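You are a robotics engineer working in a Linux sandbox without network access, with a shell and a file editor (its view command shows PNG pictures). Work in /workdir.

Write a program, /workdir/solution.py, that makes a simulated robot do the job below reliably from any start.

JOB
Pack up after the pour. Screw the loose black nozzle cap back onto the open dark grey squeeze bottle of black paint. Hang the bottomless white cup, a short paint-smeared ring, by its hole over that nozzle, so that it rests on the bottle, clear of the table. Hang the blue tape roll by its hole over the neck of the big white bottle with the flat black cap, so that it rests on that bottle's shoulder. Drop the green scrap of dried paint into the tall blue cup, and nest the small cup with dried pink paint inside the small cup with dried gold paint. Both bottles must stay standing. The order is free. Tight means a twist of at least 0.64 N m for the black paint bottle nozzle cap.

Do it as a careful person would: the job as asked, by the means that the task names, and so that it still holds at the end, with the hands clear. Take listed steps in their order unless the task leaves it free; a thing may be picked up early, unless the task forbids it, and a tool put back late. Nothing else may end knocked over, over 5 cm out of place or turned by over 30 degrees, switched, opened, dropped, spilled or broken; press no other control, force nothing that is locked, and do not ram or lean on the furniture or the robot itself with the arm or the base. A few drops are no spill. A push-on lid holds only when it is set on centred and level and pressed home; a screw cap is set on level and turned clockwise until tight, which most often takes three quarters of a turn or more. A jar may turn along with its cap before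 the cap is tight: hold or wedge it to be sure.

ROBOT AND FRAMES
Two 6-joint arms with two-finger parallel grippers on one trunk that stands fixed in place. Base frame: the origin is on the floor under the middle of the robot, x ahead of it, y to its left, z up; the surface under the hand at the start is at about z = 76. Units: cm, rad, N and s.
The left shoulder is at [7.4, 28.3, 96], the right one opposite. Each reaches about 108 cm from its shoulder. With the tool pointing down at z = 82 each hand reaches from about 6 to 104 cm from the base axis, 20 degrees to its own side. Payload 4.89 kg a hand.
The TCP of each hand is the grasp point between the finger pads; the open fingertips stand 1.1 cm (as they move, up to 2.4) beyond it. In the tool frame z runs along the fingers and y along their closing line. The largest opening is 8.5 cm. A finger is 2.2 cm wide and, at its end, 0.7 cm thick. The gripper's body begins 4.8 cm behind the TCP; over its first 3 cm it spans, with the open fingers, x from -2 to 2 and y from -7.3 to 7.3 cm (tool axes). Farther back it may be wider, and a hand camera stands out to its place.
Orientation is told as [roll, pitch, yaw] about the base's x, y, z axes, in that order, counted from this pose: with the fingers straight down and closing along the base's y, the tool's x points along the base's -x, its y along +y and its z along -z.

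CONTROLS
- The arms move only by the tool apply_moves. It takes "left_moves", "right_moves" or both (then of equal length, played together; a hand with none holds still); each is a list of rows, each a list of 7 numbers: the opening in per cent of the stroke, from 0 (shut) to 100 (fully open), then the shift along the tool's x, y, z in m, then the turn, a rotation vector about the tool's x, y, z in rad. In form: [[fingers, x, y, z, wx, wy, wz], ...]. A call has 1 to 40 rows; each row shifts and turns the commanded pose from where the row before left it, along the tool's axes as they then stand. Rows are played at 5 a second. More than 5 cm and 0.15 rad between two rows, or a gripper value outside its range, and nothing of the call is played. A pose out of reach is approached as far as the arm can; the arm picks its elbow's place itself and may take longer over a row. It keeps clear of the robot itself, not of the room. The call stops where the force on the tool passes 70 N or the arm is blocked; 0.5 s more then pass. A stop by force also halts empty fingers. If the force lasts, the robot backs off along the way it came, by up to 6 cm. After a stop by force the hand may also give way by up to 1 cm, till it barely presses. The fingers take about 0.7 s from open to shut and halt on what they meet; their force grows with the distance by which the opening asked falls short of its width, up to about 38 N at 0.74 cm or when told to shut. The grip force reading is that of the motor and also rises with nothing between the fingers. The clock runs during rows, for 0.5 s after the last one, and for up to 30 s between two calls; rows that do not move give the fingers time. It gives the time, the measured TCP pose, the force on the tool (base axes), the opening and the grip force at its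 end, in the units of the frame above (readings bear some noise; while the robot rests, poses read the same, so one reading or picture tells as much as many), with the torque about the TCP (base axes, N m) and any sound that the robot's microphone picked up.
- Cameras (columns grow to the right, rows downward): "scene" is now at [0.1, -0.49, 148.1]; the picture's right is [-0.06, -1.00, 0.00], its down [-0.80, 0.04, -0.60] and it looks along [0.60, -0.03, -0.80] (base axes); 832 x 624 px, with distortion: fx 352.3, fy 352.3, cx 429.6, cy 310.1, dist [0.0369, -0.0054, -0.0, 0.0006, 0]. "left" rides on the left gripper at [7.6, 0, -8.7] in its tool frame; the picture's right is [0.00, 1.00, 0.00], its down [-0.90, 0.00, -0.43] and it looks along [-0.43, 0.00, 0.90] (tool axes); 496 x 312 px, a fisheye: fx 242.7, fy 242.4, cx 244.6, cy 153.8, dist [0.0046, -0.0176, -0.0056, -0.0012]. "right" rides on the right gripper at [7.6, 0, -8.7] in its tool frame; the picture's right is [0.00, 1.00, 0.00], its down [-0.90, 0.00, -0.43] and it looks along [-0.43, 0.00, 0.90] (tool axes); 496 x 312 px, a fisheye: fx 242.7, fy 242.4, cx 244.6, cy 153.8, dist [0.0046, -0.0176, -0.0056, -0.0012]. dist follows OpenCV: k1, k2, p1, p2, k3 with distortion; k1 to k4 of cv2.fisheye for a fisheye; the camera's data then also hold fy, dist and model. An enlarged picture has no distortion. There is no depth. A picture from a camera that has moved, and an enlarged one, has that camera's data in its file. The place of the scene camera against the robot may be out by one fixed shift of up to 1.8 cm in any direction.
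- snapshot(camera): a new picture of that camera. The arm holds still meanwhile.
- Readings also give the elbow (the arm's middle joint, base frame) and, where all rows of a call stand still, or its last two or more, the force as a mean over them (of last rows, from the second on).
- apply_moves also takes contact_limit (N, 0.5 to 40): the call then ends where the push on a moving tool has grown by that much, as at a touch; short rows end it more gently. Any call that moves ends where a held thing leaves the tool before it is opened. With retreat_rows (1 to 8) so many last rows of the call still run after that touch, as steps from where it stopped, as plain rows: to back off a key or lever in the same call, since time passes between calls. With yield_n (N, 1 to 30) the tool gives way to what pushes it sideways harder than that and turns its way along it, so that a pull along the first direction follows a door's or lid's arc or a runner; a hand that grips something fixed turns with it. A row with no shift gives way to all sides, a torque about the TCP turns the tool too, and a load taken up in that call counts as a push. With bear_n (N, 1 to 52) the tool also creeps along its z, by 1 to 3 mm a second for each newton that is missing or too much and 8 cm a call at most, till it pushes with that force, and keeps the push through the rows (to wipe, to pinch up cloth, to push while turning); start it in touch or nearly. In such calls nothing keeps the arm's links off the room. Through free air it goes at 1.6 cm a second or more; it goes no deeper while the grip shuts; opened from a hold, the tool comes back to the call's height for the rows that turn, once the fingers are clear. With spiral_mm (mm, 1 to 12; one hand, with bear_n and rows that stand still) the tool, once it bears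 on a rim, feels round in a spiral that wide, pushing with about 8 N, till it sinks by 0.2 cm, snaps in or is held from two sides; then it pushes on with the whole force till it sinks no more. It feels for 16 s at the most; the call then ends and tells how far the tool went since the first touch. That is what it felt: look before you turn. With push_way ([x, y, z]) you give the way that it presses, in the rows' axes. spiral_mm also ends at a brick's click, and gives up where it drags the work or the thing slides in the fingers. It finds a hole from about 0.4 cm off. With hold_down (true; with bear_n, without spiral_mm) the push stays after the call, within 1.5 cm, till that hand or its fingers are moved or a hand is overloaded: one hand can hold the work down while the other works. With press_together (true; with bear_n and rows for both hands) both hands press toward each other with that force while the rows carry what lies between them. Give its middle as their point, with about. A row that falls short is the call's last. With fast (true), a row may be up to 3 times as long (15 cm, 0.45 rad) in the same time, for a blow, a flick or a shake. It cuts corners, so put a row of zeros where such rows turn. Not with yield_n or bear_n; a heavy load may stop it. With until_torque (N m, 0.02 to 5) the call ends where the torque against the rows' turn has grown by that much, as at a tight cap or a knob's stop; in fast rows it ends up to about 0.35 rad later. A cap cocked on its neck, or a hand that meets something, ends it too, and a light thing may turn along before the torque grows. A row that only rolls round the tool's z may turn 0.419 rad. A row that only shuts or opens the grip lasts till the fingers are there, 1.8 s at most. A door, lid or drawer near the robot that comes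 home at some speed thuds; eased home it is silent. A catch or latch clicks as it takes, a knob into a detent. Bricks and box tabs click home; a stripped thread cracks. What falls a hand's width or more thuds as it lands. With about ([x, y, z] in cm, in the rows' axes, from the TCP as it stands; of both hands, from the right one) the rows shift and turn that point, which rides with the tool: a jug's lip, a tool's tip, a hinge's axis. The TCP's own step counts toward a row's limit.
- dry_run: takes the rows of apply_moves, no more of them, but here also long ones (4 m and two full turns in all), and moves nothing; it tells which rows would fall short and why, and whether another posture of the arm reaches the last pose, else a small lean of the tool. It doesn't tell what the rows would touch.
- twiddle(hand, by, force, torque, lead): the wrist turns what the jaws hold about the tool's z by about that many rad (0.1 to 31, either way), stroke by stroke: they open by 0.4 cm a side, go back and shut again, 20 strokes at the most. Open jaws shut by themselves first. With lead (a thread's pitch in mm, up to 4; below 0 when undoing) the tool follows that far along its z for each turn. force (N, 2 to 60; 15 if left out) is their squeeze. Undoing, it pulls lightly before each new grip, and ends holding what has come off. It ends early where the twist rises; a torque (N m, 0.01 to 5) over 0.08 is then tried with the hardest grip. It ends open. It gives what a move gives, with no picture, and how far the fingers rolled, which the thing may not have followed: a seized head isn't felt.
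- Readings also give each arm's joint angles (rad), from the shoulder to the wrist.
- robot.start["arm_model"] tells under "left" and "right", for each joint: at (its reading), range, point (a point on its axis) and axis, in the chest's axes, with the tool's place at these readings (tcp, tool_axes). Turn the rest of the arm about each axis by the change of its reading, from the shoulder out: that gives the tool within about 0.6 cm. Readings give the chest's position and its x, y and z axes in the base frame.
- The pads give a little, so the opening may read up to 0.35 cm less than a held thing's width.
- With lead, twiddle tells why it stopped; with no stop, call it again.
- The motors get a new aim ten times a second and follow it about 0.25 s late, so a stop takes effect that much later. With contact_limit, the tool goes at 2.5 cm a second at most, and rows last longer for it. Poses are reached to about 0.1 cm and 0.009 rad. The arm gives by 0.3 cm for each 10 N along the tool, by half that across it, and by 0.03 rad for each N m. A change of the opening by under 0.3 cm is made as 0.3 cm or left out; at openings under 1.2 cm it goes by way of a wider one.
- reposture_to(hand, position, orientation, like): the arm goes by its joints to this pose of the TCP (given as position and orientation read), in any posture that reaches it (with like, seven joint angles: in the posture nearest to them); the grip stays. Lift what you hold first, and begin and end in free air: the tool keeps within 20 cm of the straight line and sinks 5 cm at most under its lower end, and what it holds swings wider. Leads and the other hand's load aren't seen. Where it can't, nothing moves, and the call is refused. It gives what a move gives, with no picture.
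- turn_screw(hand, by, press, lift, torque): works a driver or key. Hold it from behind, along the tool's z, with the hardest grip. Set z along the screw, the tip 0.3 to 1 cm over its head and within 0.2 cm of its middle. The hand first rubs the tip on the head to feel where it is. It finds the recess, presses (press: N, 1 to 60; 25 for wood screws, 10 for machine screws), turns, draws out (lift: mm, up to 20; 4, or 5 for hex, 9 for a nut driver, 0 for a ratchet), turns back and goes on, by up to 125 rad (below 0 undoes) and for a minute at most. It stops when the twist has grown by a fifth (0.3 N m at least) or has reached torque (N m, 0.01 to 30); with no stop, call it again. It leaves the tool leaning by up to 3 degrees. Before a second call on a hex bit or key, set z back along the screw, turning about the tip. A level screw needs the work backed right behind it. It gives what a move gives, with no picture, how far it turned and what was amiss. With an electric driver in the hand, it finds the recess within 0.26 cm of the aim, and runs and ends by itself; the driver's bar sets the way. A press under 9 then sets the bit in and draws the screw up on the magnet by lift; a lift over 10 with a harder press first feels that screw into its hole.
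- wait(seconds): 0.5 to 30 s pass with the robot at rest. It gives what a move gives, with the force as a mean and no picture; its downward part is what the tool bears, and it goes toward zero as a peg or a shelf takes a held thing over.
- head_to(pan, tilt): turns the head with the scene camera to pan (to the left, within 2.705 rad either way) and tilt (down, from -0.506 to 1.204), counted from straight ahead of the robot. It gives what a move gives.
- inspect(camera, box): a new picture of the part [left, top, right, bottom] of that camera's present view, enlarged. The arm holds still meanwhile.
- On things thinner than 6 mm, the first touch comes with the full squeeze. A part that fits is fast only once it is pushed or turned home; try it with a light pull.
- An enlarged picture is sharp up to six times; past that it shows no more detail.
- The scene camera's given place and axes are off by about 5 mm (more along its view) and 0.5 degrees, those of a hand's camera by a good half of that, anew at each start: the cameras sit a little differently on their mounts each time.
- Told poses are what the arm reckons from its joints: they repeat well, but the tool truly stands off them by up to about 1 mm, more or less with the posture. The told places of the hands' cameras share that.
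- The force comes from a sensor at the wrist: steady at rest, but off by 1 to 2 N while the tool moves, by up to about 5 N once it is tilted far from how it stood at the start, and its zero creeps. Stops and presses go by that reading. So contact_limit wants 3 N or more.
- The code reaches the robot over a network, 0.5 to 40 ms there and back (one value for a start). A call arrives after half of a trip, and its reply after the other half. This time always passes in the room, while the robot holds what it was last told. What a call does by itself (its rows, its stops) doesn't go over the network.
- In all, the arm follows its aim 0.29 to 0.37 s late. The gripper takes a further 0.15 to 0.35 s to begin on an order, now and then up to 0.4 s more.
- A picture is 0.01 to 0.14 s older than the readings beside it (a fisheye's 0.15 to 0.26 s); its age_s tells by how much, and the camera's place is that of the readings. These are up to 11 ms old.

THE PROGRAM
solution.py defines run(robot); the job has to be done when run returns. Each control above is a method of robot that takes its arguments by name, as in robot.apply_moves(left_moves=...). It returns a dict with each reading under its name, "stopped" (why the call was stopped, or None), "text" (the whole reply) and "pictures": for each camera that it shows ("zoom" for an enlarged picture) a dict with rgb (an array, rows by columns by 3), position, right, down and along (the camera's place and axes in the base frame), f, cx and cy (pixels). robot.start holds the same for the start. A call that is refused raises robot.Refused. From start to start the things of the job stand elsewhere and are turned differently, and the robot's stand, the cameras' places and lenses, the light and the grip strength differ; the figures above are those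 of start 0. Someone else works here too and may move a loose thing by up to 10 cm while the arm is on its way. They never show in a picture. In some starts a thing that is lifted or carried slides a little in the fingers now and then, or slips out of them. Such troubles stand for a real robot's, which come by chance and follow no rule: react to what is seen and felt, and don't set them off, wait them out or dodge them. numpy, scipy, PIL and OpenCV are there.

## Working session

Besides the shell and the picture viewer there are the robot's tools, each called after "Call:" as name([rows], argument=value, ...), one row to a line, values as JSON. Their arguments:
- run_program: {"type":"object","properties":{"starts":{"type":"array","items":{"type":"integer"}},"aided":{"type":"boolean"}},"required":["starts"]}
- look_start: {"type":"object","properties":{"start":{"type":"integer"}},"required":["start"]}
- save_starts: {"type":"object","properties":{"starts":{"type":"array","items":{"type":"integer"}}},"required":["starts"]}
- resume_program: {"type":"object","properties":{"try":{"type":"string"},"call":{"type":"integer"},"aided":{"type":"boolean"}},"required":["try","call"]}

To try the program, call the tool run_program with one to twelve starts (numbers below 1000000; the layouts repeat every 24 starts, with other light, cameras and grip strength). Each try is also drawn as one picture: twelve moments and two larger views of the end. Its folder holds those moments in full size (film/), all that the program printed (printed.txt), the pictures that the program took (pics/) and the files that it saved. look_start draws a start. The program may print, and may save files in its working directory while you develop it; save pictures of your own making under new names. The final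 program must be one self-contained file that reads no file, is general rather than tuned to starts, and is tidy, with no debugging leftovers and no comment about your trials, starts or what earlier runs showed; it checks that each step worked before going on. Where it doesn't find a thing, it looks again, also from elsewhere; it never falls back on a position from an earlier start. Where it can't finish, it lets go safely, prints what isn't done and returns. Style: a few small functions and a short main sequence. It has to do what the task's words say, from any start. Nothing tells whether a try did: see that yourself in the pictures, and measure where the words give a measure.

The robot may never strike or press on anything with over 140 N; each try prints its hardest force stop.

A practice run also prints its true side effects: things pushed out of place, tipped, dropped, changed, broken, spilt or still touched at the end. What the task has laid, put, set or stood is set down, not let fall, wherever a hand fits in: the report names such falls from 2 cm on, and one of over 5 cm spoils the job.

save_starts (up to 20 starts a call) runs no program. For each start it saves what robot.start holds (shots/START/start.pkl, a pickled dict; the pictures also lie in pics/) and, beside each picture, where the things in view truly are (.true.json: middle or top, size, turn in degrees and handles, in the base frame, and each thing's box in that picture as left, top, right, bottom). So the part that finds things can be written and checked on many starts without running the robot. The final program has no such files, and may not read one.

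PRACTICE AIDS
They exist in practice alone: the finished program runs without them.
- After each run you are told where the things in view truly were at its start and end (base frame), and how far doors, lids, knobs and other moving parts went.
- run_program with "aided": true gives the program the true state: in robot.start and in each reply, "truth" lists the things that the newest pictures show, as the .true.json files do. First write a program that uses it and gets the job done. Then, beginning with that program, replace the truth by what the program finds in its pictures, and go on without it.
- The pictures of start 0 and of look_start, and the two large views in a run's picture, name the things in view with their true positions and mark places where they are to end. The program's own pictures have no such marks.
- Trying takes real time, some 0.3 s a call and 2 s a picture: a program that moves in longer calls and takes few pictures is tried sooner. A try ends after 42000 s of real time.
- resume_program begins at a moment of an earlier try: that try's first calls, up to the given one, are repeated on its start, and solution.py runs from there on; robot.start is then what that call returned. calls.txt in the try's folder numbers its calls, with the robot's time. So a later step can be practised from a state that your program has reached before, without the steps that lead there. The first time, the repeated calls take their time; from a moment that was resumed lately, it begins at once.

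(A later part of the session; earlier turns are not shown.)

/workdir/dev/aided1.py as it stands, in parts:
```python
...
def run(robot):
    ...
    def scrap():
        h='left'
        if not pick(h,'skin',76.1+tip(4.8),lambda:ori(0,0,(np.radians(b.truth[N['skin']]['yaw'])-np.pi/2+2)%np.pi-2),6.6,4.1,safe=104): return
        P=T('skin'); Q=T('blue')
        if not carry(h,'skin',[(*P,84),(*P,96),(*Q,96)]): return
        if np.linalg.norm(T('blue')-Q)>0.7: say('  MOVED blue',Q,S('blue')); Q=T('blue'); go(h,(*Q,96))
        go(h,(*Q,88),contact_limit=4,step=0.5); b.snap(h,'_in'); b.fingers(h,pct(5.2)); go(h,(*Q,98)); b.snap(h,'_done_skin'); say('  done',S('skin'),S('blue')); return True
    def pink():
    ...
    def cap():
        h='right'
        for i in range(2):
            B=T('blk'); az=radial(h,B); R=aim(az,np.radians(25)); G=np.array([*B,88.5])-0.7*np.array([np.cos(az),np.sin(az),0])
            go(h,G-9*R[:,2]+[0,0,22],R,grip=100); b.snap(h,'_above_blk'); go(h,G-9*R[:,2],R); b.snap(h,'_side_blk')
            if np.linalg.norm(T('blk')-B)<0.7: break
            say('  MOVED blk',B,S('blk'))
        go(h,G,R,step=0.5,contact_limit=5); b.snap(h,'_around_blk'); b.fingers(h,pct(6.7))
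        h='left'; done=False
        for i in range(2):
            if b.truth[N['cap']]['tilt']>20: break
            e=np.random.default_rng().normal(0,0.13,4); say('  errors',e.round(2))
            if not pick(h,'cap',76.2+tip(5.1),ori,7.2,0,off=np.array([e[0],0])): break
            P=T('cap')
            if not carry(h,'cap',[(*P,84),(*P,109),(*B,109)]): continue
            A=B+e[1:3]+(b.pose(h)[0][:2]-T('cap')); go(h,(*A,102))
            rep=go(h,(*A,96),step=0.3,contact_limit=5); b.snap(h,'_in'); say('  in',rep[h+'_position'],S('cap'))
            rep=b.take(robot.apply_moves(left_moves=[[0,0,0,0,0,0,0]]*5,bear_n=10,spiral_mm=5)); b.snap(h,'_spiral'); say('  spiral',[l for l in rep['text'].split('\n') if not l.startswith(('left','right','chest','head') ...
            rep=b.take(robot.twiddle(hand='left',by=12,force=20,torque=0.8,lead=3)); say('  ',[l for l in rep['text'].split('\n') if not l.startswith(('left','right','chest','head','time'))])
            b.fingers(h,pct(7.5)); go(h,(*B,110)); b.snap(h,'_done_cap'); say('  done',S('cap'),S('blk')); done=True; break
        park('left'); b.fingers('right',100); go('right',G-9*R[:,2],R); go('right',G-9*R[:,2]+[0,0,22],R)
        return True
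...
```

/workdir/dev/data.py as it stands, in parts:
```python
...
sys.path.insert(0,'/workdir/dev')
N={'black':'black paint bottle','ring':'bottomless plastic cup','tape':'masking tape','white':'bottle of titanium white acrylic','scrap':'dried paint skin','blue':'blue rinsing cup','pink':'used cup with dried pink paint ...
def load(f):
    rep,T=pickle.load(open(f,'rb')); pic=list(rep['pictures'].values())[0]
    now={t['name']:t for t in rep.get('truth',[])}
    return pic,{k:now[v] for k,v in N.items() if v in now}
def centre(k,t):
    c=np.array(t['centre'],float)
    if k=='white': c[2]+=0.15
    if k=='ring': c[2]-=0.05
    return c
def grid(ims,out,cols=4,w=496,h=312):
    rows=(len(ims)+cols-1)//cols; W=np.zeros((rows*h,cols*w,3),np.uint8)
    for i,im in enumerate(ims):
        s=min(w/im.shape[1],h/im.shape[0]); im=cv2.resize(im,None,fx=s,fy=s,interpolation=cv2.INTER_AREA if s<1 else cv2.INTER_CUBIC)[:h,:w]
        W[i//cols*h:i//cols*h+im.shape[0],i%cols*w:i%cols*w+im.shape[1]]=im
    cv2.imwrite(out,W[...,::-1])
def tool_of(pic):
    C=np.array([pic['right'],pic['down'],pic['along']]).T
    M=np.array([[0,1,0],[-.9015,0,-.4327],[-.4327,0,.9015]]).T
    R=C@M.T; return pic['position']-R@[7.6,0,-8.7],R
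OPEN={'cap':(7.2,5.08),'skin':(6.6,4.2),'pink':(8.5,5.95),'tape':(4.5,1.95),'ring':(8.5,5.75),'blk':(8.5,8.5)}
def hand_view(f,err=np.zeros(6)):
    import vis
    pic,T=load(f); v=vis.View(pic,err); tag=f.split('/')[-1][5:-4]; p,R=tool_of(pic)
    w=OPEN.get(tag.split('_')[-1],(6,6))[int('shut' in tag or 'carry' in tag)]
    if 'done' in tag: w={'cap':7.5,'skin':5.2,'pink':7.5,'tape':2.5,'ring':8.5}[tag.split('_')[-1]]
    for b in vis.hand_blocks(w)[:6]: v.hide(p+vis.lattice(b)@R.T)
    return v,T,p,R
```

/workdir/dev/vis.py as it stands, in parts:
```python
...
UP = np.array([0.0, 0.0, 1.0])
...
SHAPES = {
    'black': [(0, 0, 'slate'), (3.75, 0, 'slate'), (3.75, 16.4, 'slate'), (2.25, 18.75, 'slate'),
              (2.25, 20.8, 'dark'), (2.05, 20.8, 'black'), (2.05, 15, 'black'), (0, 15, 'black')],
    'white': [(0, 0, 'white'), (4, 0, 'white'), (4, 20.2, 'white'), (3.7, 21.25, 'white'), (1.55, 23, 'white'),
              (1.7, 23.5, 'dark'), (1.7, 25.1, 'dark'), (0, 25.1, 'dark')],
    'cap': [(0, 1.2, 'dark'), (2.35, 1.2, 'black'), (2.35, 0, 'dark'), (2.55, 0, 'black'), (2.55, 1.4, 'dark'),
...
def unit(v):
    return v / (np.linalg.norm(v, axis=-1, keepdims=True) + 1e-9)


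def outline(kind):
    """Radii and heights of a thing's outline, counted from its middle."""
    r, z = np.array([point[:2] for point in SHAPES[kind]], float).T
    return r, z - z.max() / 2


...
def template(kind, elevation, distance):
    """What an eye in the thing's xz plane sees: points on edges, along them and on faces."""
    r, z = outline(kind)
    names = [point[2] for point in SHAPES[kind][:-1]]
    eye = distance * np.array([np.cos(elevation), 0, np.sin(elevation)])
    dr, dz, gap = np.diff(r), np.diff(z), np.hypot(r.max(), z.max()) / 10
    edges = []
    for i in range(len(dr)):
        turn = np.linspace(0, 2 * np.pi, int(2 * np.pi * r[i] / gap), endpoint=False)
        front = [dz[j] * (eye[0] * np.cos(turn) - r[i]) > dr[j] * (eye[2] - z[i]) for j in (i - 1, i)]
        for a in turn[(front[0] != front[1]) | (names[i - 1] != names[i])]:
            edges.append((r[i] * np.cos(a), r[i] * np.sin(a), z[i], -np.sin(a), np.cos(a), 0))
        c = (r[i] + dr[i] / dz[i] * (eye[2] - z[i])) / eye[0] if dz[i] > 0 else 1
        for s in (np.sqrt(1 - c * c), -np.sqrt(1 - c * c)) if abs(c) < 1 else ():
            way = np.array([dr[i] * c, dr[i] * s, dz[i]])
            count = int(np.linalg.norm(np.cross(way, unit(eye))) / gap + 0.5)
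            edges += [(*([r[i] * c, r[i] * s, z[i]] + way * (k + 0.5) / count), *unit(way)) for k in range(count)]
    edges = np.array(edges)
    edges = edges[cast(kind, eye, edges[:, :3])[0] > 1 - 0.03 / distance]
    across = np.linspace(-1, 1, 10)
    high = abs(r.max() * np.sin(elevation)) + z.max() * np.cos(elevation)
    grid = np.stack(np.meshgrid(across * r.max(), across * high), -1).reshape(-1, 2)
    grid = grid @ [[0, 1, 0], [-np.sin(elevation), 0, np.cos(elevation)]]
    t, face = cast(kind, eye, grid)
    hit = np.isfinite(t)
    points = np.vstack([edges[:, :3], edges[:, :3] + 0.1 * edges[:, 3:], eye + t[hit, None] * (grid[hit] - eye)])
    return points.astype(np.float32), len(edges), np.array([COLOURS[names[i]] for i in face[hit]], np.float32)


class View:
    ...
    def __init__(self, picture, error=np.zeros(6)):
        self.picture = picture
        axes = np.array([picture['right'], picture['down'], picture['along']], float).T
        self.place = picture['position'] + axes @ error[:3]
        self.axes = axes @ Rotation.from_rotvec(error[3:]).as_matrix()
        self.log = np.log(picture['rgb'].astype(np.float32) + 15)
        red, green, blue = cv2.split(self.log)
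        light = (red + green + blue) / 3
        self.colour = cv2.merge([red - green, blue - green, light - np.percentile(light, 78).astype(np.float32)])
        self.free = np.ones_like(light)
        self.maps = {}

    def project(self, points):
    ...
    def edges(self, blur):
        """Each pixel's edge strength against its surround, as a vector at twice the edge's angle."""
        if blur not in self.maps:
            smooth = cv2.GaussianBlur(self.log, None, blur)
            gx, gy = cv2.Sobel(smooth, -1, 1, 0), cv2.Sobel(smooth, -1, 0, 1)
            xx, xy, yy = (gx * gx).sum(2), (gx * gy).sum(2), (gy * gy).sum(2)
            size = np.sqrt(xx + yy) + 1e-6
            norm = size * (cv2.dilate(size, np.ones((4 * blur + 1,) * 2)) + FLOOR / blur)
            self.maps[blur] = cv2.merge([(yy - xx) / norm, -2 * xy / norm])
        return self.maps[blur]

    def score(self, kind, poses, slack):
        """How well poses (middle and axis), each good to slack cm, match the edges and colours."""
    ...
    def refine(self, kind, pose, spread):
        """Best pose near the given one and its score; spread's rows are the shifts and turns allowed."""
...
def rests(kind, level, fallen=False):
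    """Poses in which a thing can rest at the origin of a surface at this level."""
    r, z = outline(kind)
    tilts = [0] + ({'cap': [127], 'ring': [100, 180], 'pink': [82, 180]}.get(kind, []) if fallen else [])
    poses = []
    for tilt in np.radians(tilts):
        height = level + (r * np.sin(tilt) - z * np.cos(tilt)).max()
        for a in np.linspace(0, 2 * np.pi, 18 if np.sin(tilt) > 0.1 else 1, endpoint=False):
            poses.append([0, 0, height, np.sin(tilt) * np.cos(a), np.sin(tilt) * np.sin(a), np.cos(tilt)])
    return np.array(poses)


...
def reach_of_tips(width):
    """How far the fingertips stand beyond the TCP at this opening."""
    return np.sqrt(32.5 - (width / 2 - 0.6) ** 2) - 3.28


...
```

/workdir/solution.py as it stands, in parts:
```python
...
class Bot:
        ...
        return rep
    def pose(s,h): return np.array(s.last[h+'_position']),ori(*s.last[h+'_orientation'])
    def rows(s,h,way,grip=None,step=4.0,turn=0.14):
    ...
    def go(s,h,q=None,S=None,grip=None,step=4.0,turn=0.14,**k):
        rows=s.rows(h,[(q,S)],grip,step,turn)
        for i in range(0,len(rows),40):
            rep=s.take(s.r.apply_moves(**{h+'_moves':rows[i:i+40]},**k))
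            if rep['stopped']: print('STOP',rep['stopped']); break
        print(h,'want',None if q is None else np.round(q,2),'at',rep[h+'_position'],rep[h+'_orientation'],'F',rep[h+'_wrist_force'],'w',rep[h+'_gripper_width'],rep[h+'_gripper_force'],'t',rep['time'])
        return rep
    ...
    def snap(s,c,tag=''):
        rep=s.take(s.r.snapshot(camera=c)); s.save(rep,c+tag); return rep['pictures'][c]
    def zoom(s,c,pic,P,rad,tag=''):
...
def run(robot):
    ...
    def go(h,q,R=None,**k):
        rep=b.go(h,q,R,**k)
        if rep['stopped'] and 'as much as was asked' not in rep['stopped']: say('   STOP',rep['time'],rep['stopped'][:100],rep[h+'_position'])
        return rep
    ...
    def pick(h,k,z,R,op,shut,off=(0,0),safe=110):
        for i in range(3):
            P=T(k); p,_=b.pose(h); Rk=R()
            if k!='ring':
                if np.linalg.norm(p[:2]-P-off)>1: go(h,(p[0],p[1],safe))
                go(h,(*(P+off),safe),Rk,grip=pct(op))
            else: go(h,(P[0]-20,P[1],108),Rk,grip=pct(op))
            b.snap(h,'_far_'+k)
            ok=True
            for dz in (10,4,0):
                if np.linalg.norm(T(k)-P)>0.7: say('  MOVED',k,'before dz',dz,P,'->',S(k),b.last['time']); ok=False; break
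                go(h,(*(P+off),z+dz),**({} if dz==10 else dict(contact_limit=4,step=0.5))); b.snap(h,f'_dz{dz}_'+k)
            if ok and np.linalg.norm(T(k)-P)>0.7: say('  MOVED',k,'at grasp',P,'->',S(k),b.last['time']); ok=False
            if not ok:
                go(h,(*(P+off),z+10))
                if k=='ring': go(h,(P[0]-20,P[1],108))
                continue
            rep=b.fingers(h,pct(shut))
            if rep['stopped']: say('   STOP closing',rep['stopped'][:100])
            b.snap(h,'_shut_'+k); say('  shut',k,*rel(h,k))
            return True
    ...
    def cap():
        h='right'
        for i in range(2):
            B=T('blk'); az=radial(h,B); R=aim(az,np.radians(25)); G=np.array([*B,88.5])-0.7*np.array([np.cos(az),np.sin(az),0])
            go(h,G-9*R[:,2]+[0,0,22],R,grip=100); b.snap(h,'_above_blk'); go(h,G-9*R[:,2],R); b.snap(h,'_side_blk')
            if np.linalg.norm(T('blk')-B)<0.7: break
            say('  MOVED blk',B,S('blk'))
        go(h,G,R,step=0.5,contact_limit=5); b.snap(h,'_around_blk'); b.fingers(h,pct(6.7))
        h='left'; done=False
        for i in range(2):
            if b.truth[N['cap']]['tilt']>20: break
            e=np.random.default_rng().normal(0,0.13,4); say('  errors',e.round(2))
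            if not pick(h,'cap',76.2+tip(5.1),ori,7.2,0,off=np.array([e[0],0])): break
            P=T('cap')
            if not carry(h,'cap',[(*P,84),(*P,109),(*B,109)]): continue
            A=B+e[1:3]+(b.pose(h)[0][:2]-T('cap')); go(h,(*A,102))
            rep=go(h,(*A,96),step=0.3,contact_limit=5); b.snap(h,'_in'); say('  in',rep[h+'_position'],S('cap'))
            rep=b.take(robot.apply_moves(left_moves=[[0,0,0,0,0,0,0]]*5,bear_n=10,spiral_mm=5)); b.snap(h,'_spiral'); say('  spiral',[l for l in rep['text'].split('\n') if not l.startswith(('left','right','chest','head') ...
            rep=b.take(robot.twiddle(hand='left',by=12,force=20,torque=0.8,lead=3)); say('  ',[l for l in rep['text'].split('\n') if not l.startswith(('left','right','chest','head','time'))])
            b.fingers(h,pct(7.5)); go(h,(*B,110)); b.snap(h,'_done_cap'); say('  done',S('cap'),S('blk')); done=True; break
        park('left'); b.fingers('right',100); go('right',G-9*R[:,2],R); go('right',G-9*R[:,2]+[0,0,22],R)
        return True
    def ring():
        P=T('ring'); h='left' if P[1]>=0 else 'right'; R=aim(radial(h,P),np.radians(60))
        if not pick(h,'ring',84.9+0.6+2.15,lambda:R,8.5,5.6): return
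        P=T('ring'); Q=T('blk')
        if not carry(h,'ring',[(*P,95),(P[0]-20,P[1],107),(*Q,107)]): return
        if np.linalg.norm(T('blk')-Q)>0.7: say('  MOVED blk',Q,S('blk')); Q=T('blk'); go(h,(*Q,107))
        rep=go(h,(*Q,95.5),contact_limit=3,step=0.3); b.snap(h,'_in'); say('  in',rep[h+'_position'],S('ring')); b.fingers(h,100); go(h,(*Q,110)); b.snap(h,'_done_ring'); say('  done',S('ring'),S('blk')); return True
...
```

```bash
cd /workdir; python - <<'E'
s=open('dev/vis.py').read()
s=s.replace("""    eye = distance * np.array([np.cos(elevation), 0, np.sin(elevation)])
""","""    distance = max(distance, 1.2 * np.hypot(r.max(), z.max()))
    eye = distance * np.array([np.cos(elevation), 0, np.sin(elevation)])
""")
s=s.replace("""        self.free = np.ones_like(light)
""","""        rows, columns = np.indices(light.shape)
        rim = picture['f'] if picture.get('model') == 'fisheye' else np.inf
        self.free = (np.hypot(columns - picture['cx'], rows - picture['cy']) < rim).astype(np.float32)
""")
open('dev/vis.py','w').write(s)
E
export OMP_NUM_THREADS=1; python /tmp/t2.py
```

```text
runs/010_start3/r029_right_dz4_pink.pkl [ 0.32 -1.42] 0.5922648906707764 0.17303188145160675
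runs/011_start10/r003_right_side_blk.pkl [1.1  0.47] 0.46683669090270996 0.04057389497756958
runs/011_start10/r053_left_far_ring.pkl [ 5.16 -0.3 ] 0.23704643547534943 0.34183943271636963
runs/011_start13/r056_left_dz0_ring.pkl [ 4.84 -1.95] 0.174585223197937 0.29408010840415955
runs/011_start15/r003_right_side_blk.pkl [1.19 0.58] 0.5304630398750305 0.02536635659635067
runs/011_start15/r004_right_around_blk.pkl [1.17 0.63] 0.4804863929748535 0.05713755637407303
runs/011_start17/r050_left_far_ring.pkl [ 1.33 -0.61] 0.48195356130599976 0.19417692720890045
runs/011_start23/r030_right_dz4_pink.pkl [-4.62  1.79] 0.606475293636322 0.14054976403713226
runs/011_start7/r037_right_dz4_pink.pkl [-0.62 -3.61] 0.5722224116325378 0.16208474338054657
63.77256941795349
('black', 'around') 18 mean [0.58 0.32] sd [0.35 0.32] score [0.34 0.43 0.48] false [0.03 0.07]
('black', 'side') 18 mean [0.44 0.31] sd [0.44 0.24] score [0.41 0.5  0.57] false [0.04 0.07]
('cap', 'dz0') 18 mean [0.06 0.  ] sd [0.18 0.11] score [0.24 0.47 0.56] false [0.05 0.15]
('cap', 'dz10') 18 mean [-0.04 -0.04] sd [0.23 0.12] score [0.5  0.59 0.7 ] false [0.08 0.27]
('cap', 'dz4') 18 mean [ 0.01 -0.01] sd [0.23 0.12] score [0.35 0.56 0.61] false [0.06 0.23]
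('cap', 'far') 18 mean [-0.02 -0.32] sd [0.26 0.2 ] score [0.66 0.68 0.73] false [0.09 0.28]
('pink', 'dz0') 18 mean [0.03 0.02] sd [0.24 0.22] score [0.24 0.49 0.62] false [0.16 0.21]
('pink', 'dz10') 21 mean [0.02 0.06] sd [0.19 0.18] score [0.4  0.57 0.64] false [0.16 0.24]
('pink', 'dz4') 18 mean [0.02 0.03] sd [0.23 0.18] score [0.32 0.58 0.64] false [0.17 0.25]
('pink', 'far') 21 mean [-0.05  0.23] sd [0.23 0.18] score [0.5  0.59 0.64] false [0.04 0.13]
('pink', 'moved') 3 mean [-1.64 -1.08] sd [2.14 2.22] score [0.57 0.59 0.61] false [0.16 0.17]
('ring', 'dz0') 20 mean [ 0.65 -0.2 ] sd [1.03 0.46] score [0.17 0.43 0.52] false [0.16 0.29]
('ring', 'dz10') 21 mean [ 0.38 -0.12] sd [0.29 0.2 ] score [0.36 0.53 0.6 ] false [0.15 0.23]
('ring', 'dz4') 20 mean [ 0.31 -0.05] sd [0.24 0.17] score [0.32 0.46 0.58] false [0.21 0.26]
('ring', 'far') 21 mean [ 0.76 -0.24] sd [1.05 0.22] score [0.24 0.5  0.53] false [0.17 0.34]
('ring', 'moved') 1 mean [0.4  0.12] sd [0. 0.] score [0.26 0.26 0.26] false [0.05 0.05]
('tape', 'dz0') 18 mean [-0.03  0.01] sd [0.17 0.25] score [0.28 0.44 0.64] false [0.04 0.07]
('tape', 'dz10') 23 mean [-0.01 -0.08] sd [0.21 0.23] score [0.43 0.62 0.68] false [0.01 0.02]
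('tape', 'dz4') 23 mean [-0.03 -0.04] sd [0.19 0.24] score [0.33 0.59 0.66] false [0.03 0.06]
('tape', 'far') 23 mean [-0.02  0.06] sd [0.28 0.34] score [0.54 0.59 0.65] false [0.02 0.03]
```

```bash
cd /workdir; cat > dev/calib.py <<'E'
import sys,glob,time,pickle; sys.path.insert(0,'dev')
from data import *
import vis
from vis import *
np.set_printoptions(precision=2,suppress=True,linewidth=200)
out={}
for d in sorted(glob.glob('runs/01[01]_start*'))[int(sys.argv[1])::2]:
  for h in ('left','right'):
    fs=[f for f in sorted(glob.glob(d+f'/r*_{h}_*.pkl')) if any(t in f for t in('_far_','_dz','side_blk')) ]
    err=np.zeros(6)
    for it in range(2):
        S=[]
        for f in fs:
            v,T,p,R=hand_view(f,err)
            for k in ('cap','pink','gold','tape','blue','ring'):
                if k not in T or T[k]['tilt']>2 or T[k]['foot_top_z'][0]>(85 if k=='ring' else 76.1): continue
                if k=='ring' and 'ring' not in f: continue
                c=centre(k,T[k]); u,w=v.project(c)
                if not(60<u<430 and 30<w<230): continue
                q,s=v.refine(k,np.r_[c,UP],np.diag([.3,.3,0,0,0,0])/(1+it))
                if s>0.3: S.append((unit((q[:3]-v.place)@v.axes),(c-v.place)@v.axes,k,s))
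        A=np.array([s[0] for s in S]); B=np.array([s[1] for s in S]); wt=np.array([.3 if s[2]=='ring' else 1 for s in S])[:,None]
        def res(e): 
            W=Rotation.from_rotvec(e[3:]).inv().apply(B-e[:3]); return np.r_[(wt*np.cross(W,A)/0.07).ravel(),(err+e)/[.3,.3,.4,.006,.006,.006]]
        r=least_squares(res,np.zeros(6),loss='cauchy',x_scale=[1,1,1,.02,.02,.02]); err=err+r.x
    out[d,h]=err; print(d,h,len(S),err[:3],np.degrees(err[3:]),'res',np.median(np.abs(r.fun[:-6]))*.07,'score',np.median([s[3] for s in S]))
pickle.dump(out,open(f'dev/cal{sys.argv[1]}.pkl','wb'))
E
export OMP_NUM_THREADS=1; python dev/calib.py 0 >/tmp/o1 & python dev/calib.py 1; wait; cat /tmp/o1
```

```text
runs/010_start2 left 12 [-0.12  0.1  -0.25] [ 0.18  0.73 -0.07] res 0.015966707384322057 score 0.5633352100849152
runs/010_start2 right 20 [ 0.25 -0.1  -0.18] [-0.52 -0.21 -0.14] res 0.025233251174026416 score 0.577965497970581
runs/010_start4 left 12 [-0.03 -0.05 -0.18] [-0.1  0.1  0.5] res 0.021681203305487177 score 0.5039936900138855
runs/010_start4 right 17 [-0.16 -0.21 -0.1 ] [ 0.18 -0.24  0.1 ] res 0.03234614176506412 score 0.5592947006225586
runs/010_start6 left 17 [-0.07 -0.16 -0.13] [ 0.34  0.12 -0.04] res 0.016516293061373588 score 0.5349751710891724
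runs/010_start6 right 17 [-0.08 -0.13 -0.42] [-0.25 -0.05  0.11] res 0.022958697986243948 score 0.5480532050132751
runs/011_start11 left 12 [0.13 0.09 0.5 ] [0.09 0.23 0.  ] res 0.0216454334992737 score 0.526215136051178
runs/011_start11 right 19 [-0.19  0.17  0.34] [-0.22  0.27 -0.09] res 0.03054931744143269 score 0.5596027970314026
runs/011_start13 left 12 [-0.24 -0.35  0.85] [0.43 0.17 0.29] res 0.018313425316057022 score 0.49408502876758575
runs/011_start13 right 20 [ 0.01 -0.26 -0.13] [-0.07 -0.15 -0.11] res 0.024515429358769693 score 0.5708513259887695
runs/011_start15 left 13 [ 0.19 -0.36 -0.42] [ 0.03 -0.25  0.18] res 0.017554807510355985 score 0.5637074708938599
runs/011_start15 right 24 [-0.02 -0.01 -0.87] [-0.09  0.06  0.04] res 0.02593879160132748 score 0.49712032079696655
runs/011_start17 left 14 [ 0.08 -0.11 -0.03] [0.61 0.23 0.08] res 0.0336820451841879 score 0.536719799041748
runs/011_start17 right 17 [ 0.15  0.2  -0.23] [ 0.31  0.17 -0.19] res 0.027342560927873905 score 0.5794281959533691
runs/011_start7 left 15 [-0.04 -0.1   0.39] [ 0.2   0.46 -0.24] res 0.020872968664285937 score 0.5245229601860046
runs/011_start7 right 21 [ 0.16 -0.06 -0.11] [ 0.08 -0.18 -0.28] res 0.02021969484862074 score 0.5776488184928894
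runs/011_start9 left 14 [-0.36  0.09 -0.06] [-0.06  0.74  0.22] res 0.027539692554121392 score 0.5251149237155914
runs/011_start9 right 17 [ 0.07  0.02 -0.53] [-0.14 -0.1  -0.09] res 0.024685309684243872 score 0.5548825263977051
runs/010_start1 left 13 [-0.11  0.05  0.39] [ 0.43  0.13 -0.15] res 0.015536741945787734 score 0.5312278270721436
runs/010_start1 right 17 [ 0.28 -0.01 -0.01] [-0.18 -0.67 -0.38] res 0.029889681530102234 score 0.5501024723052979
runs/010_start3 left 13 [-0.03  0.17  0.28] [-0.33  0.21  0.16] res 0.01344768469177371 score 0.5186632871627808
runs/010_start3 right 19 [-0.13 -0.18  0.78] [-0.31 -0.11  0.03] res 0.026703387653923855 score 0.5459990501403809
runs/010_start5 left 13 [-0.08  0.09  0.61] [ 0.02  0.33 -0.15] res 0.027158996456947193 score 0.5304000973701477
runs/010_start5 right 15 [ 0.29 -0.31  0.13] [ 0.02 -0.05  0.05] res 0.03492984384139852 score 0.5214864015579224
runs/011_start10 left 13 [-0.1   0.22  0.13] [0.38 0.41 0.02] res 0.02767162557052094 score 0.5563997030258179
runs/011_start10 right 20 [ 0.21  0.15 -0.5 ] [-0.25 -0.12  0.41] res 0.02038879862289389 score 0.5497435927391052
runs/011_start12 left 13 [-0.05  0.03 -0.08] [0.19 0.36 0.24] res 0.01859363556028652 score 0.558454692363739
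runs/011_start12 right 16 [ 0.12 -0.01  0.5 ] [-0.14 -0.48 -0.01] res 0.025559770668411416 score 0.5573742985725403
runs/011_start14 left 14 [-0.2   0.02 -0.18] [0.36 0.79 0.01] res 0.0239899796200812 score 0.5374285280704498
runs/011_start14 right 17 [-0.26 -0.08 -0.36] [-0.01  0.44 -0.11] res 0.017414586493914808 score 0.5722648501396179
runs/011_start16 left 13 [-0.14 -0.11  0.2 ] [ 0.24  0.45 -0.03] res 0.02118486631902156 score 0.5420481562614441
runs/011_start16 right 17 [-0.43  0.14  0.36] [-0.24 -0.1  -0.3 ] res 0.02306789882494087 score 0.5544087290763855
runs/011_start23 left 13 [-0.05  0.03  0.94] [-0.05  0.07  0.14] res 0.012158336366615202 score 0.5169710516929626
runs/011_start23 right 24 [0.22 0.13 0.4 ] [ 0.31 -0.27 -0.26] res 0.02084754992817643 score 0.5415613949298859
runs/011_start8 left 13 [ 0.09 -0.13 -0.2 ] [0.01 0.74 0.36] res 0.018425670803529637 score 0.5710828304290771
runs/011_start8 right 20 [ 0.21 -0.23 -0.33] [-0.12  0.29 -0.19] res 0.033489330528620354 score 0.581935852766037
```

```bash
cd /workdir; cat > dev/shape.py <<'E'
import sys,glob,time,pickle; sys.path.insert(0,'dev')
from data import *
import vis
from vis import *
np.set_printoptions(precision=2,suppress=True,linewidth=200)
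CAL={**pickle.load(open('dev/cal0.pkl','rb')),**pickle.load(open('dev/cal1.pkl','rb'))}
MOD={
'cap':([2.55,1.4,0.7,0.25,4.6,2.55,1.45],lambda p:[(0,1.2,'dark'),(2.35,1.2,'black'),(2.35,0,'dark'),(p[0],0,'black'),(p[5],p[1],'dark'),(p[2],p[6],'black'),(p[3],p[4],'black'),(0,p[4],'black')],('dz4_cap','dz0_cap','dz10_cap','side_blk')),
'ring':([3.35,3.15,.3,2.75,3.75,3.1],lambda p:[(p[0],0,'lilac'),(p[1],p[2],'lilac'),(p[3],p[4],'lilac'),(p[1]-.05,p[2],'lilac'),(p[5],0,'lilac'),(p[0],0,'lilac')],('dz4_ring','dz0_ring','dz10_ring')),
'tape':([3.8,4.1,5.55,2.45],lambda p:[(p[0],0,'card'),(p[1],0,'blue'),(p[2],0,'blue'),(p[2],p[3],'blue'),(p[1],p[3],'card'),(p[0],p[3],'card'),(p[0],0,'card')],('dz4_tape','dz0_tape','dz10_tape','dz4_pink')),
'pink':([2.2,3.1,6.1],lambda p:[(0,0,'grey'),(p[0],0,'grey'),(p[1],p[2],'pink'),(p[0]-.05,.2,'pink'),(0,.2,'pink')],('dz4_pink','dz0_pink','dz10_pink')),
'gold':([2.2,3.1,6.1],lambda p:[(0,0,'grey'),(p[0],0,'grey'),(p[1],p[2],'gold'),(p[0]-.05,.2,'gold'),(0,.2,'gold')],('dz4_pink','dz0_pink','dz10_pink')),
'blue':([3,4.4,11],lambda p:[(0,0,'sky'),(p[0],0,'sky'),(p[1],p[2],'sky'),(p[0]-.05,.2,'sky'),(0,.2,'sky')],('done_skin','dz10_skin','far_cap','far_skin')),
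'black':([3.75,16.4,2.25,18.75,20.8,2.25,2.05,3.75,.3],lambda p:[(0,0,'slate'),(p[0]-.3,0,'slate'),(p[0],p[8],'slate'),(p[7],p[1],'slate'),(p[2],p[3],'slate'),(p[5],p[4],'dark'),(p[6],p[4],'black'),(p[6],15,'black'),(0,15,'black')],('side_blk','far_cap')),
'white':([4,20.2,3.7,21.25,1.55,23,1.7,23.5,25.1],lambda p:[(0,0,'white'),(p[0],0,'white'),(p[0],p[1],'white'),(p[2],p[3],'white'),(p[4],p[5],'white'),(p[6],p[7],'dark'),(p[6],p[8],'dark'),(0,p[8],'dark')],('far_tape','carry_tape','done_cap','side_blk','far_pink')),
}
for k in sys.argv[1:]:
    p,make,tags=MOD[k]; p=np.array(p,float); V=[]
    for (d,h),err in CAL.items():
        for f in sorted(glob.glob(d+f'/r*_{h}_*.pkl')):
            if not f[:-4].endswith(tags): continue
            v,T,_,_=hand_view(f,err)
            if k not in T or T[k]['tilt']>2 or T[k]['foot_top_z'][0]>(85 if k=='ring' else 76.1): continue
            c=centre(k,T[k]); q,s=v.refine(k,np.r_[c,UP],np.diag([.1,.1,0,0,0,0]))
            if s>0.3: v.edges(1); v.log=None; v.picture['rgb']=None; V.append((v,q,T[k]['foot_top_z'][0]))
    V=V[::max(1,len(V)//50)]
    J=np.array([[a,b,0,0,0,0] for a in(-.06,0,.06) for b in(-.06,0,.06)])
    def f(p):
        SHAPES[k]=make(p); template.cache_clear(); h=outline(k)[1].max(); S=[]
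        for v,q,z in V: q[2]=z+h; S.append(v.score(k,q+J,0.02).max())
        return np.mean(S)
    best=f(p); print(k,len(V),p,best)
    for st in (.2,.1,.1,.05,.05,.025):
        for i in range(len(p)):
            for sg in (1,-1):
                q=p.copy(); q[i]+=sg*st; s=f(q)
                if s>best+2e-4: best,p=s,q; break
        SHAPES[k]=make(p); template.cache_clear()
        for v,q,z in V:
            q[2]=z+outline(k)[1].max(); q+=J[v.score(k,q+J,0.02).argmax()]
        best=f(p)
    print('  ->',p,best,flush=True)
E
export OMP_NUM_THREADS=1; python dev/shape.py cap ring tape pink >/tmp/o1 & python dev/shape.py gold blue black white; wait; cat /tmp/o1
```

```text
gold 60 [2.2 3.1 6.1] 0.418283523619175
  -> [2.05 2.95 5.97] 0.5449577073256174
blue 73 [ 3.   4.4 11. ] 0.5848902753771168
  -> [ 3.05  4.4  11.  ] 0.5852172133857256
black 36 [ 3.75 16.4   2.25 18.75 20.8   2.25  2.05  3.75  0.3 ] 0.4894310078687138
  -> [ 3.6  16.55  2.65 18.5  20.85  1.97  1.95  3.7   0.5 ] 0.5746554351515241
white 70 [ 4.   20.2   3.7  21.25  1.55 23.    1.7  23.5  25.1 ] 0.44473769111292705
  -> [ 4.05 20.4   3.45 21.45  1.83 23.15  1.65 23.   24.95] 0.48271741441317967
cap 72 [2.55 1.4  0.7  0.25 4.6  2.55 1.45] 0.5489233649439282
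  -> [2.6  1.3  0.72 0.25 4.35 2.5  1.45] 0.5896983767549197
ring 60 [3.35 3.15 0.3  2.75 3.75 3.1 ] 0.45694092760483423
  -> [3.35 3.25 0.28 2.77 3.75 3.3 ] 0.5087442661325137
tape 70 [3.8  4.1  5.55 2.45] 0.6033950682197299
  -> [3.77 4.12 5.57 2.45] 0.6199037883962903
pink 58 [2.2 3.1 6.1] 0.5449714044044758
  -> [2.2  3.1  5.87] 0.5992700488402926
```

```bash
cd /workdir; cat > /tmp/v.py <<'E'
import sys,glob; sys.path.insert(0,'dev')
from data import *
fs=sorted(glob.glob('runs/008_start1/r*zoom*.pkl'))+['runs/005_start0/r005_zoomleftblack.pkl','runs/005_start0/r002_zoomrightwhite.pkl']
grid([load(f)[0]['rgb'] for f in fs],'/tmp/a.png',4,420,330)
E
python /tmp/v.py
```

```text
(no output)
```

View /tmp/a.png

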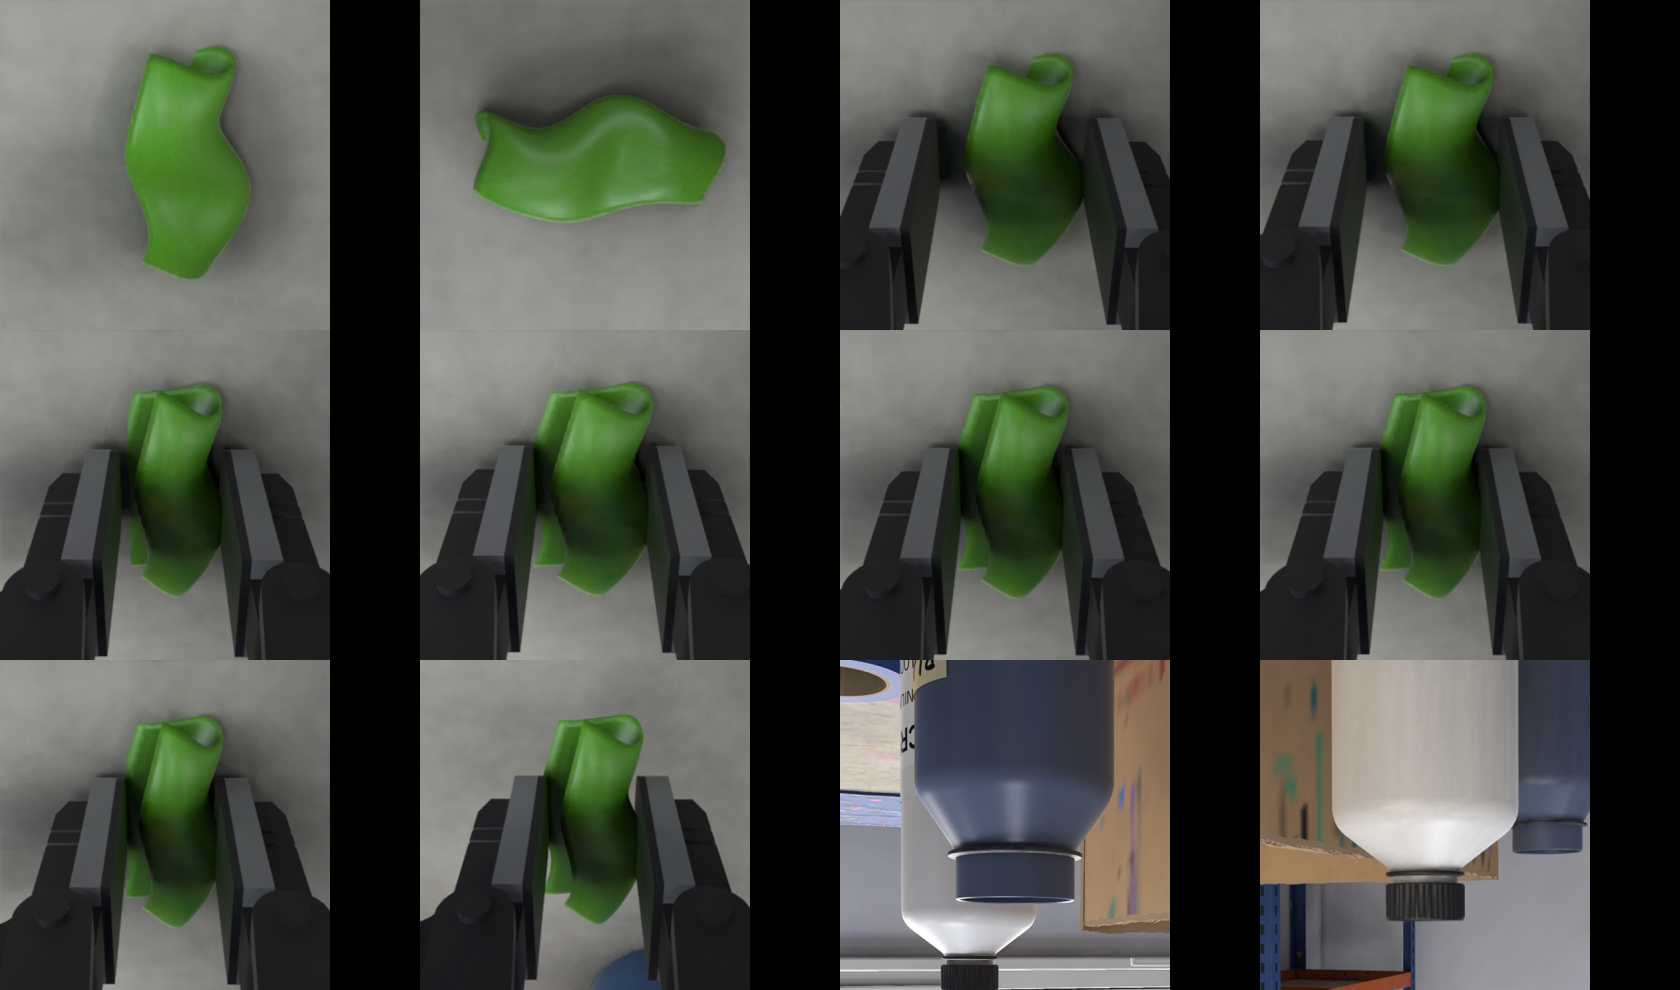

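```bash
cd /workdir; python - <<'E'
import pickle,numpy as np
A=[pickle.load(open(f'shots/{i}/start.pkl','rb')) for i in range(40)]
for k in ('chest position','left_position','right_position','head pan, tilt','left_orientation'):
    M=np.array([a[k] for a in A]); print(k,M.min(0),M.max(0))
E
cat > dev/sol.py <<'E'
"""Packs up after the pour: caps the black bottle, bins the scrap, nests the cups, hangs the tape and the ring.

Lengths are in cm. A thing's pose is its middle and its axis; a hand's pose is its place and roll, pitch, yaw.
"""
from collections import namedtuple
from functools import lru_cache

import cv2
import numpy as np
from scipy.optimize import least_squares
from scipy.spatial.transform import Rotation

TABLE = 76.0
CANVAS, BOX_TOP = TABLE + 8.9, TABLE + 22.2
UP = np.array([0.0, 0.0, 1.0])
LIFT = np.array([0.0, 0.0, 1.0, 0.0, 0.0, 0.0])
DOWN = np.diag([-1.0, 1.0, -1.0])
SIDE = {'left': 1, 'right': -1}
SEEN, SURE = 0.27, 0.42
RNG = np.random.default_rng(0)

# Outline of each thing about its axis: radius, height, and the colour of the face that follows.
SHAPES = {
    'black': [(0, 0, 'slate'), (3.4, 0, 'slate'), (3.72, 0.5, 'slate'), (3.72, 16.5, 'slate'), (2.35, 18.75, 'slate'),
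              (2.52, 18.95, 'slate'), (2.25, 19.1, 'slate'), (2.25, 20.8, 'slate'), (2.05, 20.8, 'black'),
              (2.05, 15, 'black'), (0, 15, '')],
    'white': [(0, 0, 'white'), (4.02, 0, 'white'), (4.02, 20.4, 'white'), (3.5, 21.45, 'white'), (1.65, 23.1, 'dark'),
              (1.68, 25, 'dark'), (0, 25, '')],
    'blue': [(0, 0, 'sky'), (3.05, 0, 'sky'), (4.4, 11, 'sky'), (3, 0.3, 'sky'), (0, 0.3, '')],
    'tape': [(3.78, 0, 'core'), (4.12, 0, 'blue'), (5.57, 0, 'blue'), (5.57, 2.45, 'blue'), (4.12, 2.45, 'core'),
             (3.78, 2.45, 'core'), (3.78, 0, '')],
    'pink': [(0, 0, 'grey'), (2.15, 0, 'grey'), (3.08, 5.9, 'pink'), (2.1, 0.2, 'pink'), (0, 0.2, '')],
    'gold': [(0, 0, 'grey'), (2.1, 0, 'grey'), (2.97, 5.95, 'gold'), (2.05, 0.2, 'gold'), (0, 0.2, '')],
    'cap': [(0, 1.2, 'dark'), (2.35, 1.2, 'black'), (2.35, 0, 'dark'), (2.58, 0, 'black'), (2.52, 1.35, 'dark'),
            (0.72, 1.45, 'black'), (0.25, 4.4, 'black'), (0, 4.4, '')],
    'ring': [(3.35, 0, 'lilac'), (3.25, 0.3, 'lilac'), (2.77, 3.75, 'lilac'), (3.2, 0.3, 'lilac'), (3.35, 0, '')],
    'scrap': [(0, 0, 'green'), (0.65, 0, 'green'), (0.65, 5, 'green'), (0, 5, '')],
}
# Tilts, in degrees, at which a thing comes to rest after a fall.
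FALLEN = {'cap': (127,), 'ring': (80, 180), 'pink': (81, 180)}
# Middle and spread of each colour in log(red/green), log(blue/green) and log brightness.
COLOURS = {
    'slate': ((-0.05, 0.16, -0.65), (0.09, 0.09, 0.35)), 'dark': ((0, 0.06, -0.9), (0.09, 0.1, 0.4)),
    'black': ((0, 0.06, -1.1), (0.1, 0.14, 0.5)), 'white': ((0.02, 0, -0.1), (0.08, 0.08, 0.4)),
    'lilac': ((0.02, 0.09, -0.05), (0.08, 0.08, 0.45)), 'core': ((0.1, -0.16, -0.4), (0.1, 0.12, 0.5)),
    'blue': ((-0.3, 0.46, -0.45), (0.12, 0.13, 0.6)), 'sky': ((-0.39, 0.39, -0.45), (0.14, 0.13, 0.5)),
    'grey': ((0.1, -0.05, -0.3), (0.25, 0.25, 0.5)), 'pink': ((0.85, 0.55, -0.7), (0.3, 0.22, 0.7)),
    'gold': ((0.34, -0.85, -0.8), (0.12, 0.35, 0.6)), 'green': ((-0.33, -0.55, -0.5), (0.11, 0.18, 0.6)),
    'cardboard': ((0.22, -0.3, -0.3), (0.06, 0.08, 0.5)),
}
# Openings round, on and asked of a thing; where the pads hold it: along its axis, short of the tips, to the side.
Grip = namedtuple('Grip', 'wide width tight along depth aside')
GRIPS = {
    'cap': Grip(7.2, 5.1, 0, -1.3, 0.7, 0), 'scrap': Grip(6.6, 4.2, 3.9, 0, 0.6, 0),
    'pink': Grip(8.5, 5.95, 5.6, 2.7, 0.6, 0), 'tape': Grip(4.5, 1.95, 0, 0.6, 0.65, 4.7),
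    'ring': Grip(8.5, 5.75, 5.6, 0.85, 1.95, 0), 'black': Grip(8.5, 7.1, 6.4, 1.8, 0.8, 0),
}
# What a thing goes on or into, the height of its middle there, the play in that height, the opening
# that lets it go, and how far the hand moves on to see past it.
Goal = namedtuple('Goal', 'base height play release ahead')
GOALS = {
    'cap': Goal('black', 22, 0.45, 6.5, 3), 'scrap': Goal('blue', 10.5, 2, 5.4, 4),
    'pink': Goal('gold', 5, 0.8, 7.5, 3), 'tape': Goal('white', 21.9, 1.2, 2.6, 0),
    'ring': Goal('cap', 20, 1.2, 8.5, 3),
}


class Trouble(Exception):
    """A step did not go as it should."""


# ---------------------------------------------------------------- shapes

def unit(v):
    return v / (np.linalg.norm(v, axis=-1, keepdims=True) + 1e-9)


def outline(kind):
    """Radii and heights of a thing's outline, counted from its middle."""
    r, z = np.array([point[:2] for point in SHAPES[kind]], float).T
    return r, z - z.max() / 2


def surface(kind, pose):
    """Points on a thing, by turn about its axis and by corner of its outline."""
    r, z = outline(kind)
    side, turn = unit(np.cross(pose[3:], [0.6, 0.8, 0.3])), np.linspace(0, 2 * np.pi, 17)[:, None, None]
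    return pose[:3] + z[:, None] * pose[3:] + r[:, None] * (np.cos(turn) * side + np.sin(turn) * np.cross(pose[3:], side))


def leaning(tilts):
    """Axes with these tilts, in degrees, toward all sides."""
    return np.array([(np.sin(t) * np.cos(a), np.sin(t) * np.sin(a), np.cos(t)) for t in np.radians(tilts)
                     for a in np.linspace(0, 2 * np.pi, max(1, round(18 * np.sin(t))), endpoint=False)])


def rests(kind, level, fallen=True):
    """Poses in which a thing can rest at the origin of a surface at this level."""
    axes = [(1, 0, 0)] if kind == 'scrap' else leaning((0,) + FALLEN.get(kind, ()) * fallen)
    return np.array([(0, 0, level - surface(kind, np.r_[0, 0, 0, a])[..., 2].min(), *a) for a in axes])


def cast(kind, eye, targets):
    """Where the rays from eye to targets first meet a thing: the share of the way, and the face."""
    r, z = outline(kind)
    z = z + 1e-4 * np.arange(len(z))
    slope, ray = np.diff(r) / np.diff(z), (targets - eye)[:, :, None]
    base, rise = r[:-1] + slope * (eye[2] - z[:-1]), slope * ray[:, 2]
    a, b = ray[:, 0] ** 2 + ray[:, 1] ** 2 - rise ** 2, eye[0] * ray[:, 0] - base * rise
    with np.errstate(invalid='ignore', divide='ignore'):
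        t = (-b - np.sign(np.diff(z)) * np.sqrt(b * b - a * (eye[0] ** 2 - base ** 2))) / a
        share = (eye[2] + t * ray[:, 2] - z[:-1]) / np.diff(z)
        t = np.where((share >= 0) & (share <= 1) & (t > 0), t, np.inf)
    return t.min(1), t.argmin(1)


def visible_edges(kind, eye):
    """Points, with their tangents, on the rims, colour borders and flanks of a thing that the eye sees."""
    r, z = outline(kind)
    dr, dz, gap, edges = np.diff(r), np.diff(z), np.hypot(r.max(), z.max()) / 10, []
    colours = [point[2] for point in SHAPES[kind][:-1]]
    for i in range(len(dr)):
        turn = np.linspace(0, 2 * np.pi, int(2 * np.pi * r[i] / min(gap, 0.4)), endpoint=False)
        facing = [dz[j] * (eye[0] * np.cos(turn) - r[i]) > dr[j] * (eye[2] - z[i]) for j in (i - 1, i)]
        for a in turn[(facing[0] != facing[1]) | (colours[i - 1] != colours[i])]:
            edges.append((r[i] * np.cos(a), r[i] * np.sin(a), z[i], -np.sin(a), np.cos(a), 0))
        cos = (r[i] + dr[i] / dz[i] * (eye[2] - z[i])) / eye[0] if dz[i] > 0 else 1
        for sin in (np.sqrt(1 - cos ** 2), -np.sqrt(1 - cos ** 2)) if abs(cos) < 1 else ():
            start, way = np.array([r[i] * cos, r[i] * sin, z[i]]), np.array([dr[i] * cos, dr[i] * sin, dz[i]])
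            count = round(np.linalg.norm(np.cross(way, unit(eye))) / gap)
            edges += [(*(start + way * (k + 0.5) / count), *unit(way)) for k in range(count)]
    edges = np.array(edges)
    return edges[cast(kind, eye, edges[:, :3])[0] > 1 - 0.03 / np.linalg.norm(eye)]


@lru_cache(maxsize=None)
def template(kind, elevation, distance):
    """What an eye in a thing's xz plane sees: points on edges, along them and on faces, and the faces' colours."""
    r, z = outline(kind)
    sin, cos = np.sin(elevation), np.cos(elevation)
    eye = max(distance, 1.2 * np.hypot(r.max(), z.max())) * np.array([cos, 0, sin])
    edges, across = visible_edges(kind, eye), np.linspace(-1, 1, 10)
    grid = np.stack(np.meshgrid(across * r.max(), across * (abs(r.max() * sin) + z.max() * cos)), -1).reshape(-1, 2)
    grid = grid @ [[0, 1, 0], [-sin, 0, cos]]
    share, face = cast(kind, eye, grid)
    hit = np.isfinite(share)
    points = np.vstack([edges[:, :3], edges[:, :3] + 0.1 * edges[:, 3:], eye + share[hit, None] * (grid[hit] - eye)])
    return points.astype(np.float32), len(edges), np.float32([COLOURS[SHAPES[kind][i][2]] for i in face[hit]])


# ---------------------------------------------------------------- seeing

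class View:
    """One picture with its camera."""

    def __init__(self, picture, error):
        self.picture, self.maps = picture, {}
        self.correct(error)
        self.log = np.log(picture['rgb'].astype(np.float32) + 15)
        red, green, blue = cv2.split(self.log)
        light = (red + green + blue) / 3
        self.colour = cv2.merge([red - green, blue - green, light - float(np.percentile(light, 78))])
        rows, columns = np.indices(light.shape)
        rim = picture['f'] if picture.get('model') == 'fisheye' else np.inf
        self.free = np.float32(np.hypot(columns - picture['cx'], rows - picture['cy']) < rim)

    def correct(self, error):
        """Take a shift and a turn of the camera, both in its own axes, into account."""
        axes = np.array([self.picture[name] for name in ('right', 'down', 'along')], float).T
        self.place = np.float32(self.picture['position'] + axes @ error[:3])
        self.axes = np.float32(axes @ Rotation.from_rotvec(error[3:]).as_matrix())

    def project(self, points):
        lens = self.picture
        x, y, z = np.moveaxis((np.float32(points) - self.place) @ self.axes, -1, 0)
        k, off = [float(value) for value in lens['dist']], np.hypot(x, y) + 1e-6
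        if lens.get('model') == 'fisheye':
            angle = np.arctan2(off, z)
            a = np.minimum(angle, 1.3) ** 2
            scale = angle * (1 + a * (k[0] + a * (k[1] + a * (k[2] + a * k[3])))) / off
        else:
            angle = off / np.maximum(z, 1e-3)
            a = np.minimum(angle, 1.7) ** 2
            scale = angle * (1 + a * (k[0] + a * k[1])) / off
        return np.float32(lens['f'] * scale * x + lens['cx']), np.float32(lens['fy'] * scale * y + lens['cy'])

    def hide(self, corners):
        """Leave out the part of the picture that a convex body covers."""
        pixels = np.clip(np.stack(self.project(corners.reshape(-1, 3)), -1), -5000, 5000)
        cv2.fillConvexPoly(self.free, cv2.convexHull(np.int32(pixels.round())), 0)

    def hide_thing(self, kind, pose):
        points = surface(kind, pose)
        for i in range(len(points) - 1):
            self.hide(points[i:i + 2])

    def edges(self, blur):
        """Each pixel's edge strength against its surround, as a vector at twice the edge's angle."""
        if blur not in self.maps:
            smooth = cv2.GaussianBlur(self.log, None, blur)
            gx, gy = cv2.Sobel(smooth, -1, 1, 0), cv2.Sobel(smooth, -1, 0, 1)
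            xx, xy, yy = (gx * gx).sum(2), (gx * gy).sum(2), (gy * gy).sum(2)
            size = np.sqrt(xx + yy) + 1e-6
            norm = size * (cv2.dilate(size, np.ones((4 * blur + 1,) * 2)) + 0.5 / blur)
            self.maps[blur] = cv2.merge([(yy - xx) / norm, -2 * xy / norm])
        return self.maps[blur]

    def match(self, points, count, colours, edges):
        """How well rows of template points lie on edges and on faces of the right colour."""
        u, v = self.project(points)
        free = cv2.remap(self.free, u, v, cv2.INTER_NEAREST)
        du, dv = u[:, count:2 * count] - u[:, :count], v[:, count:2 * count] - v[:, :count]
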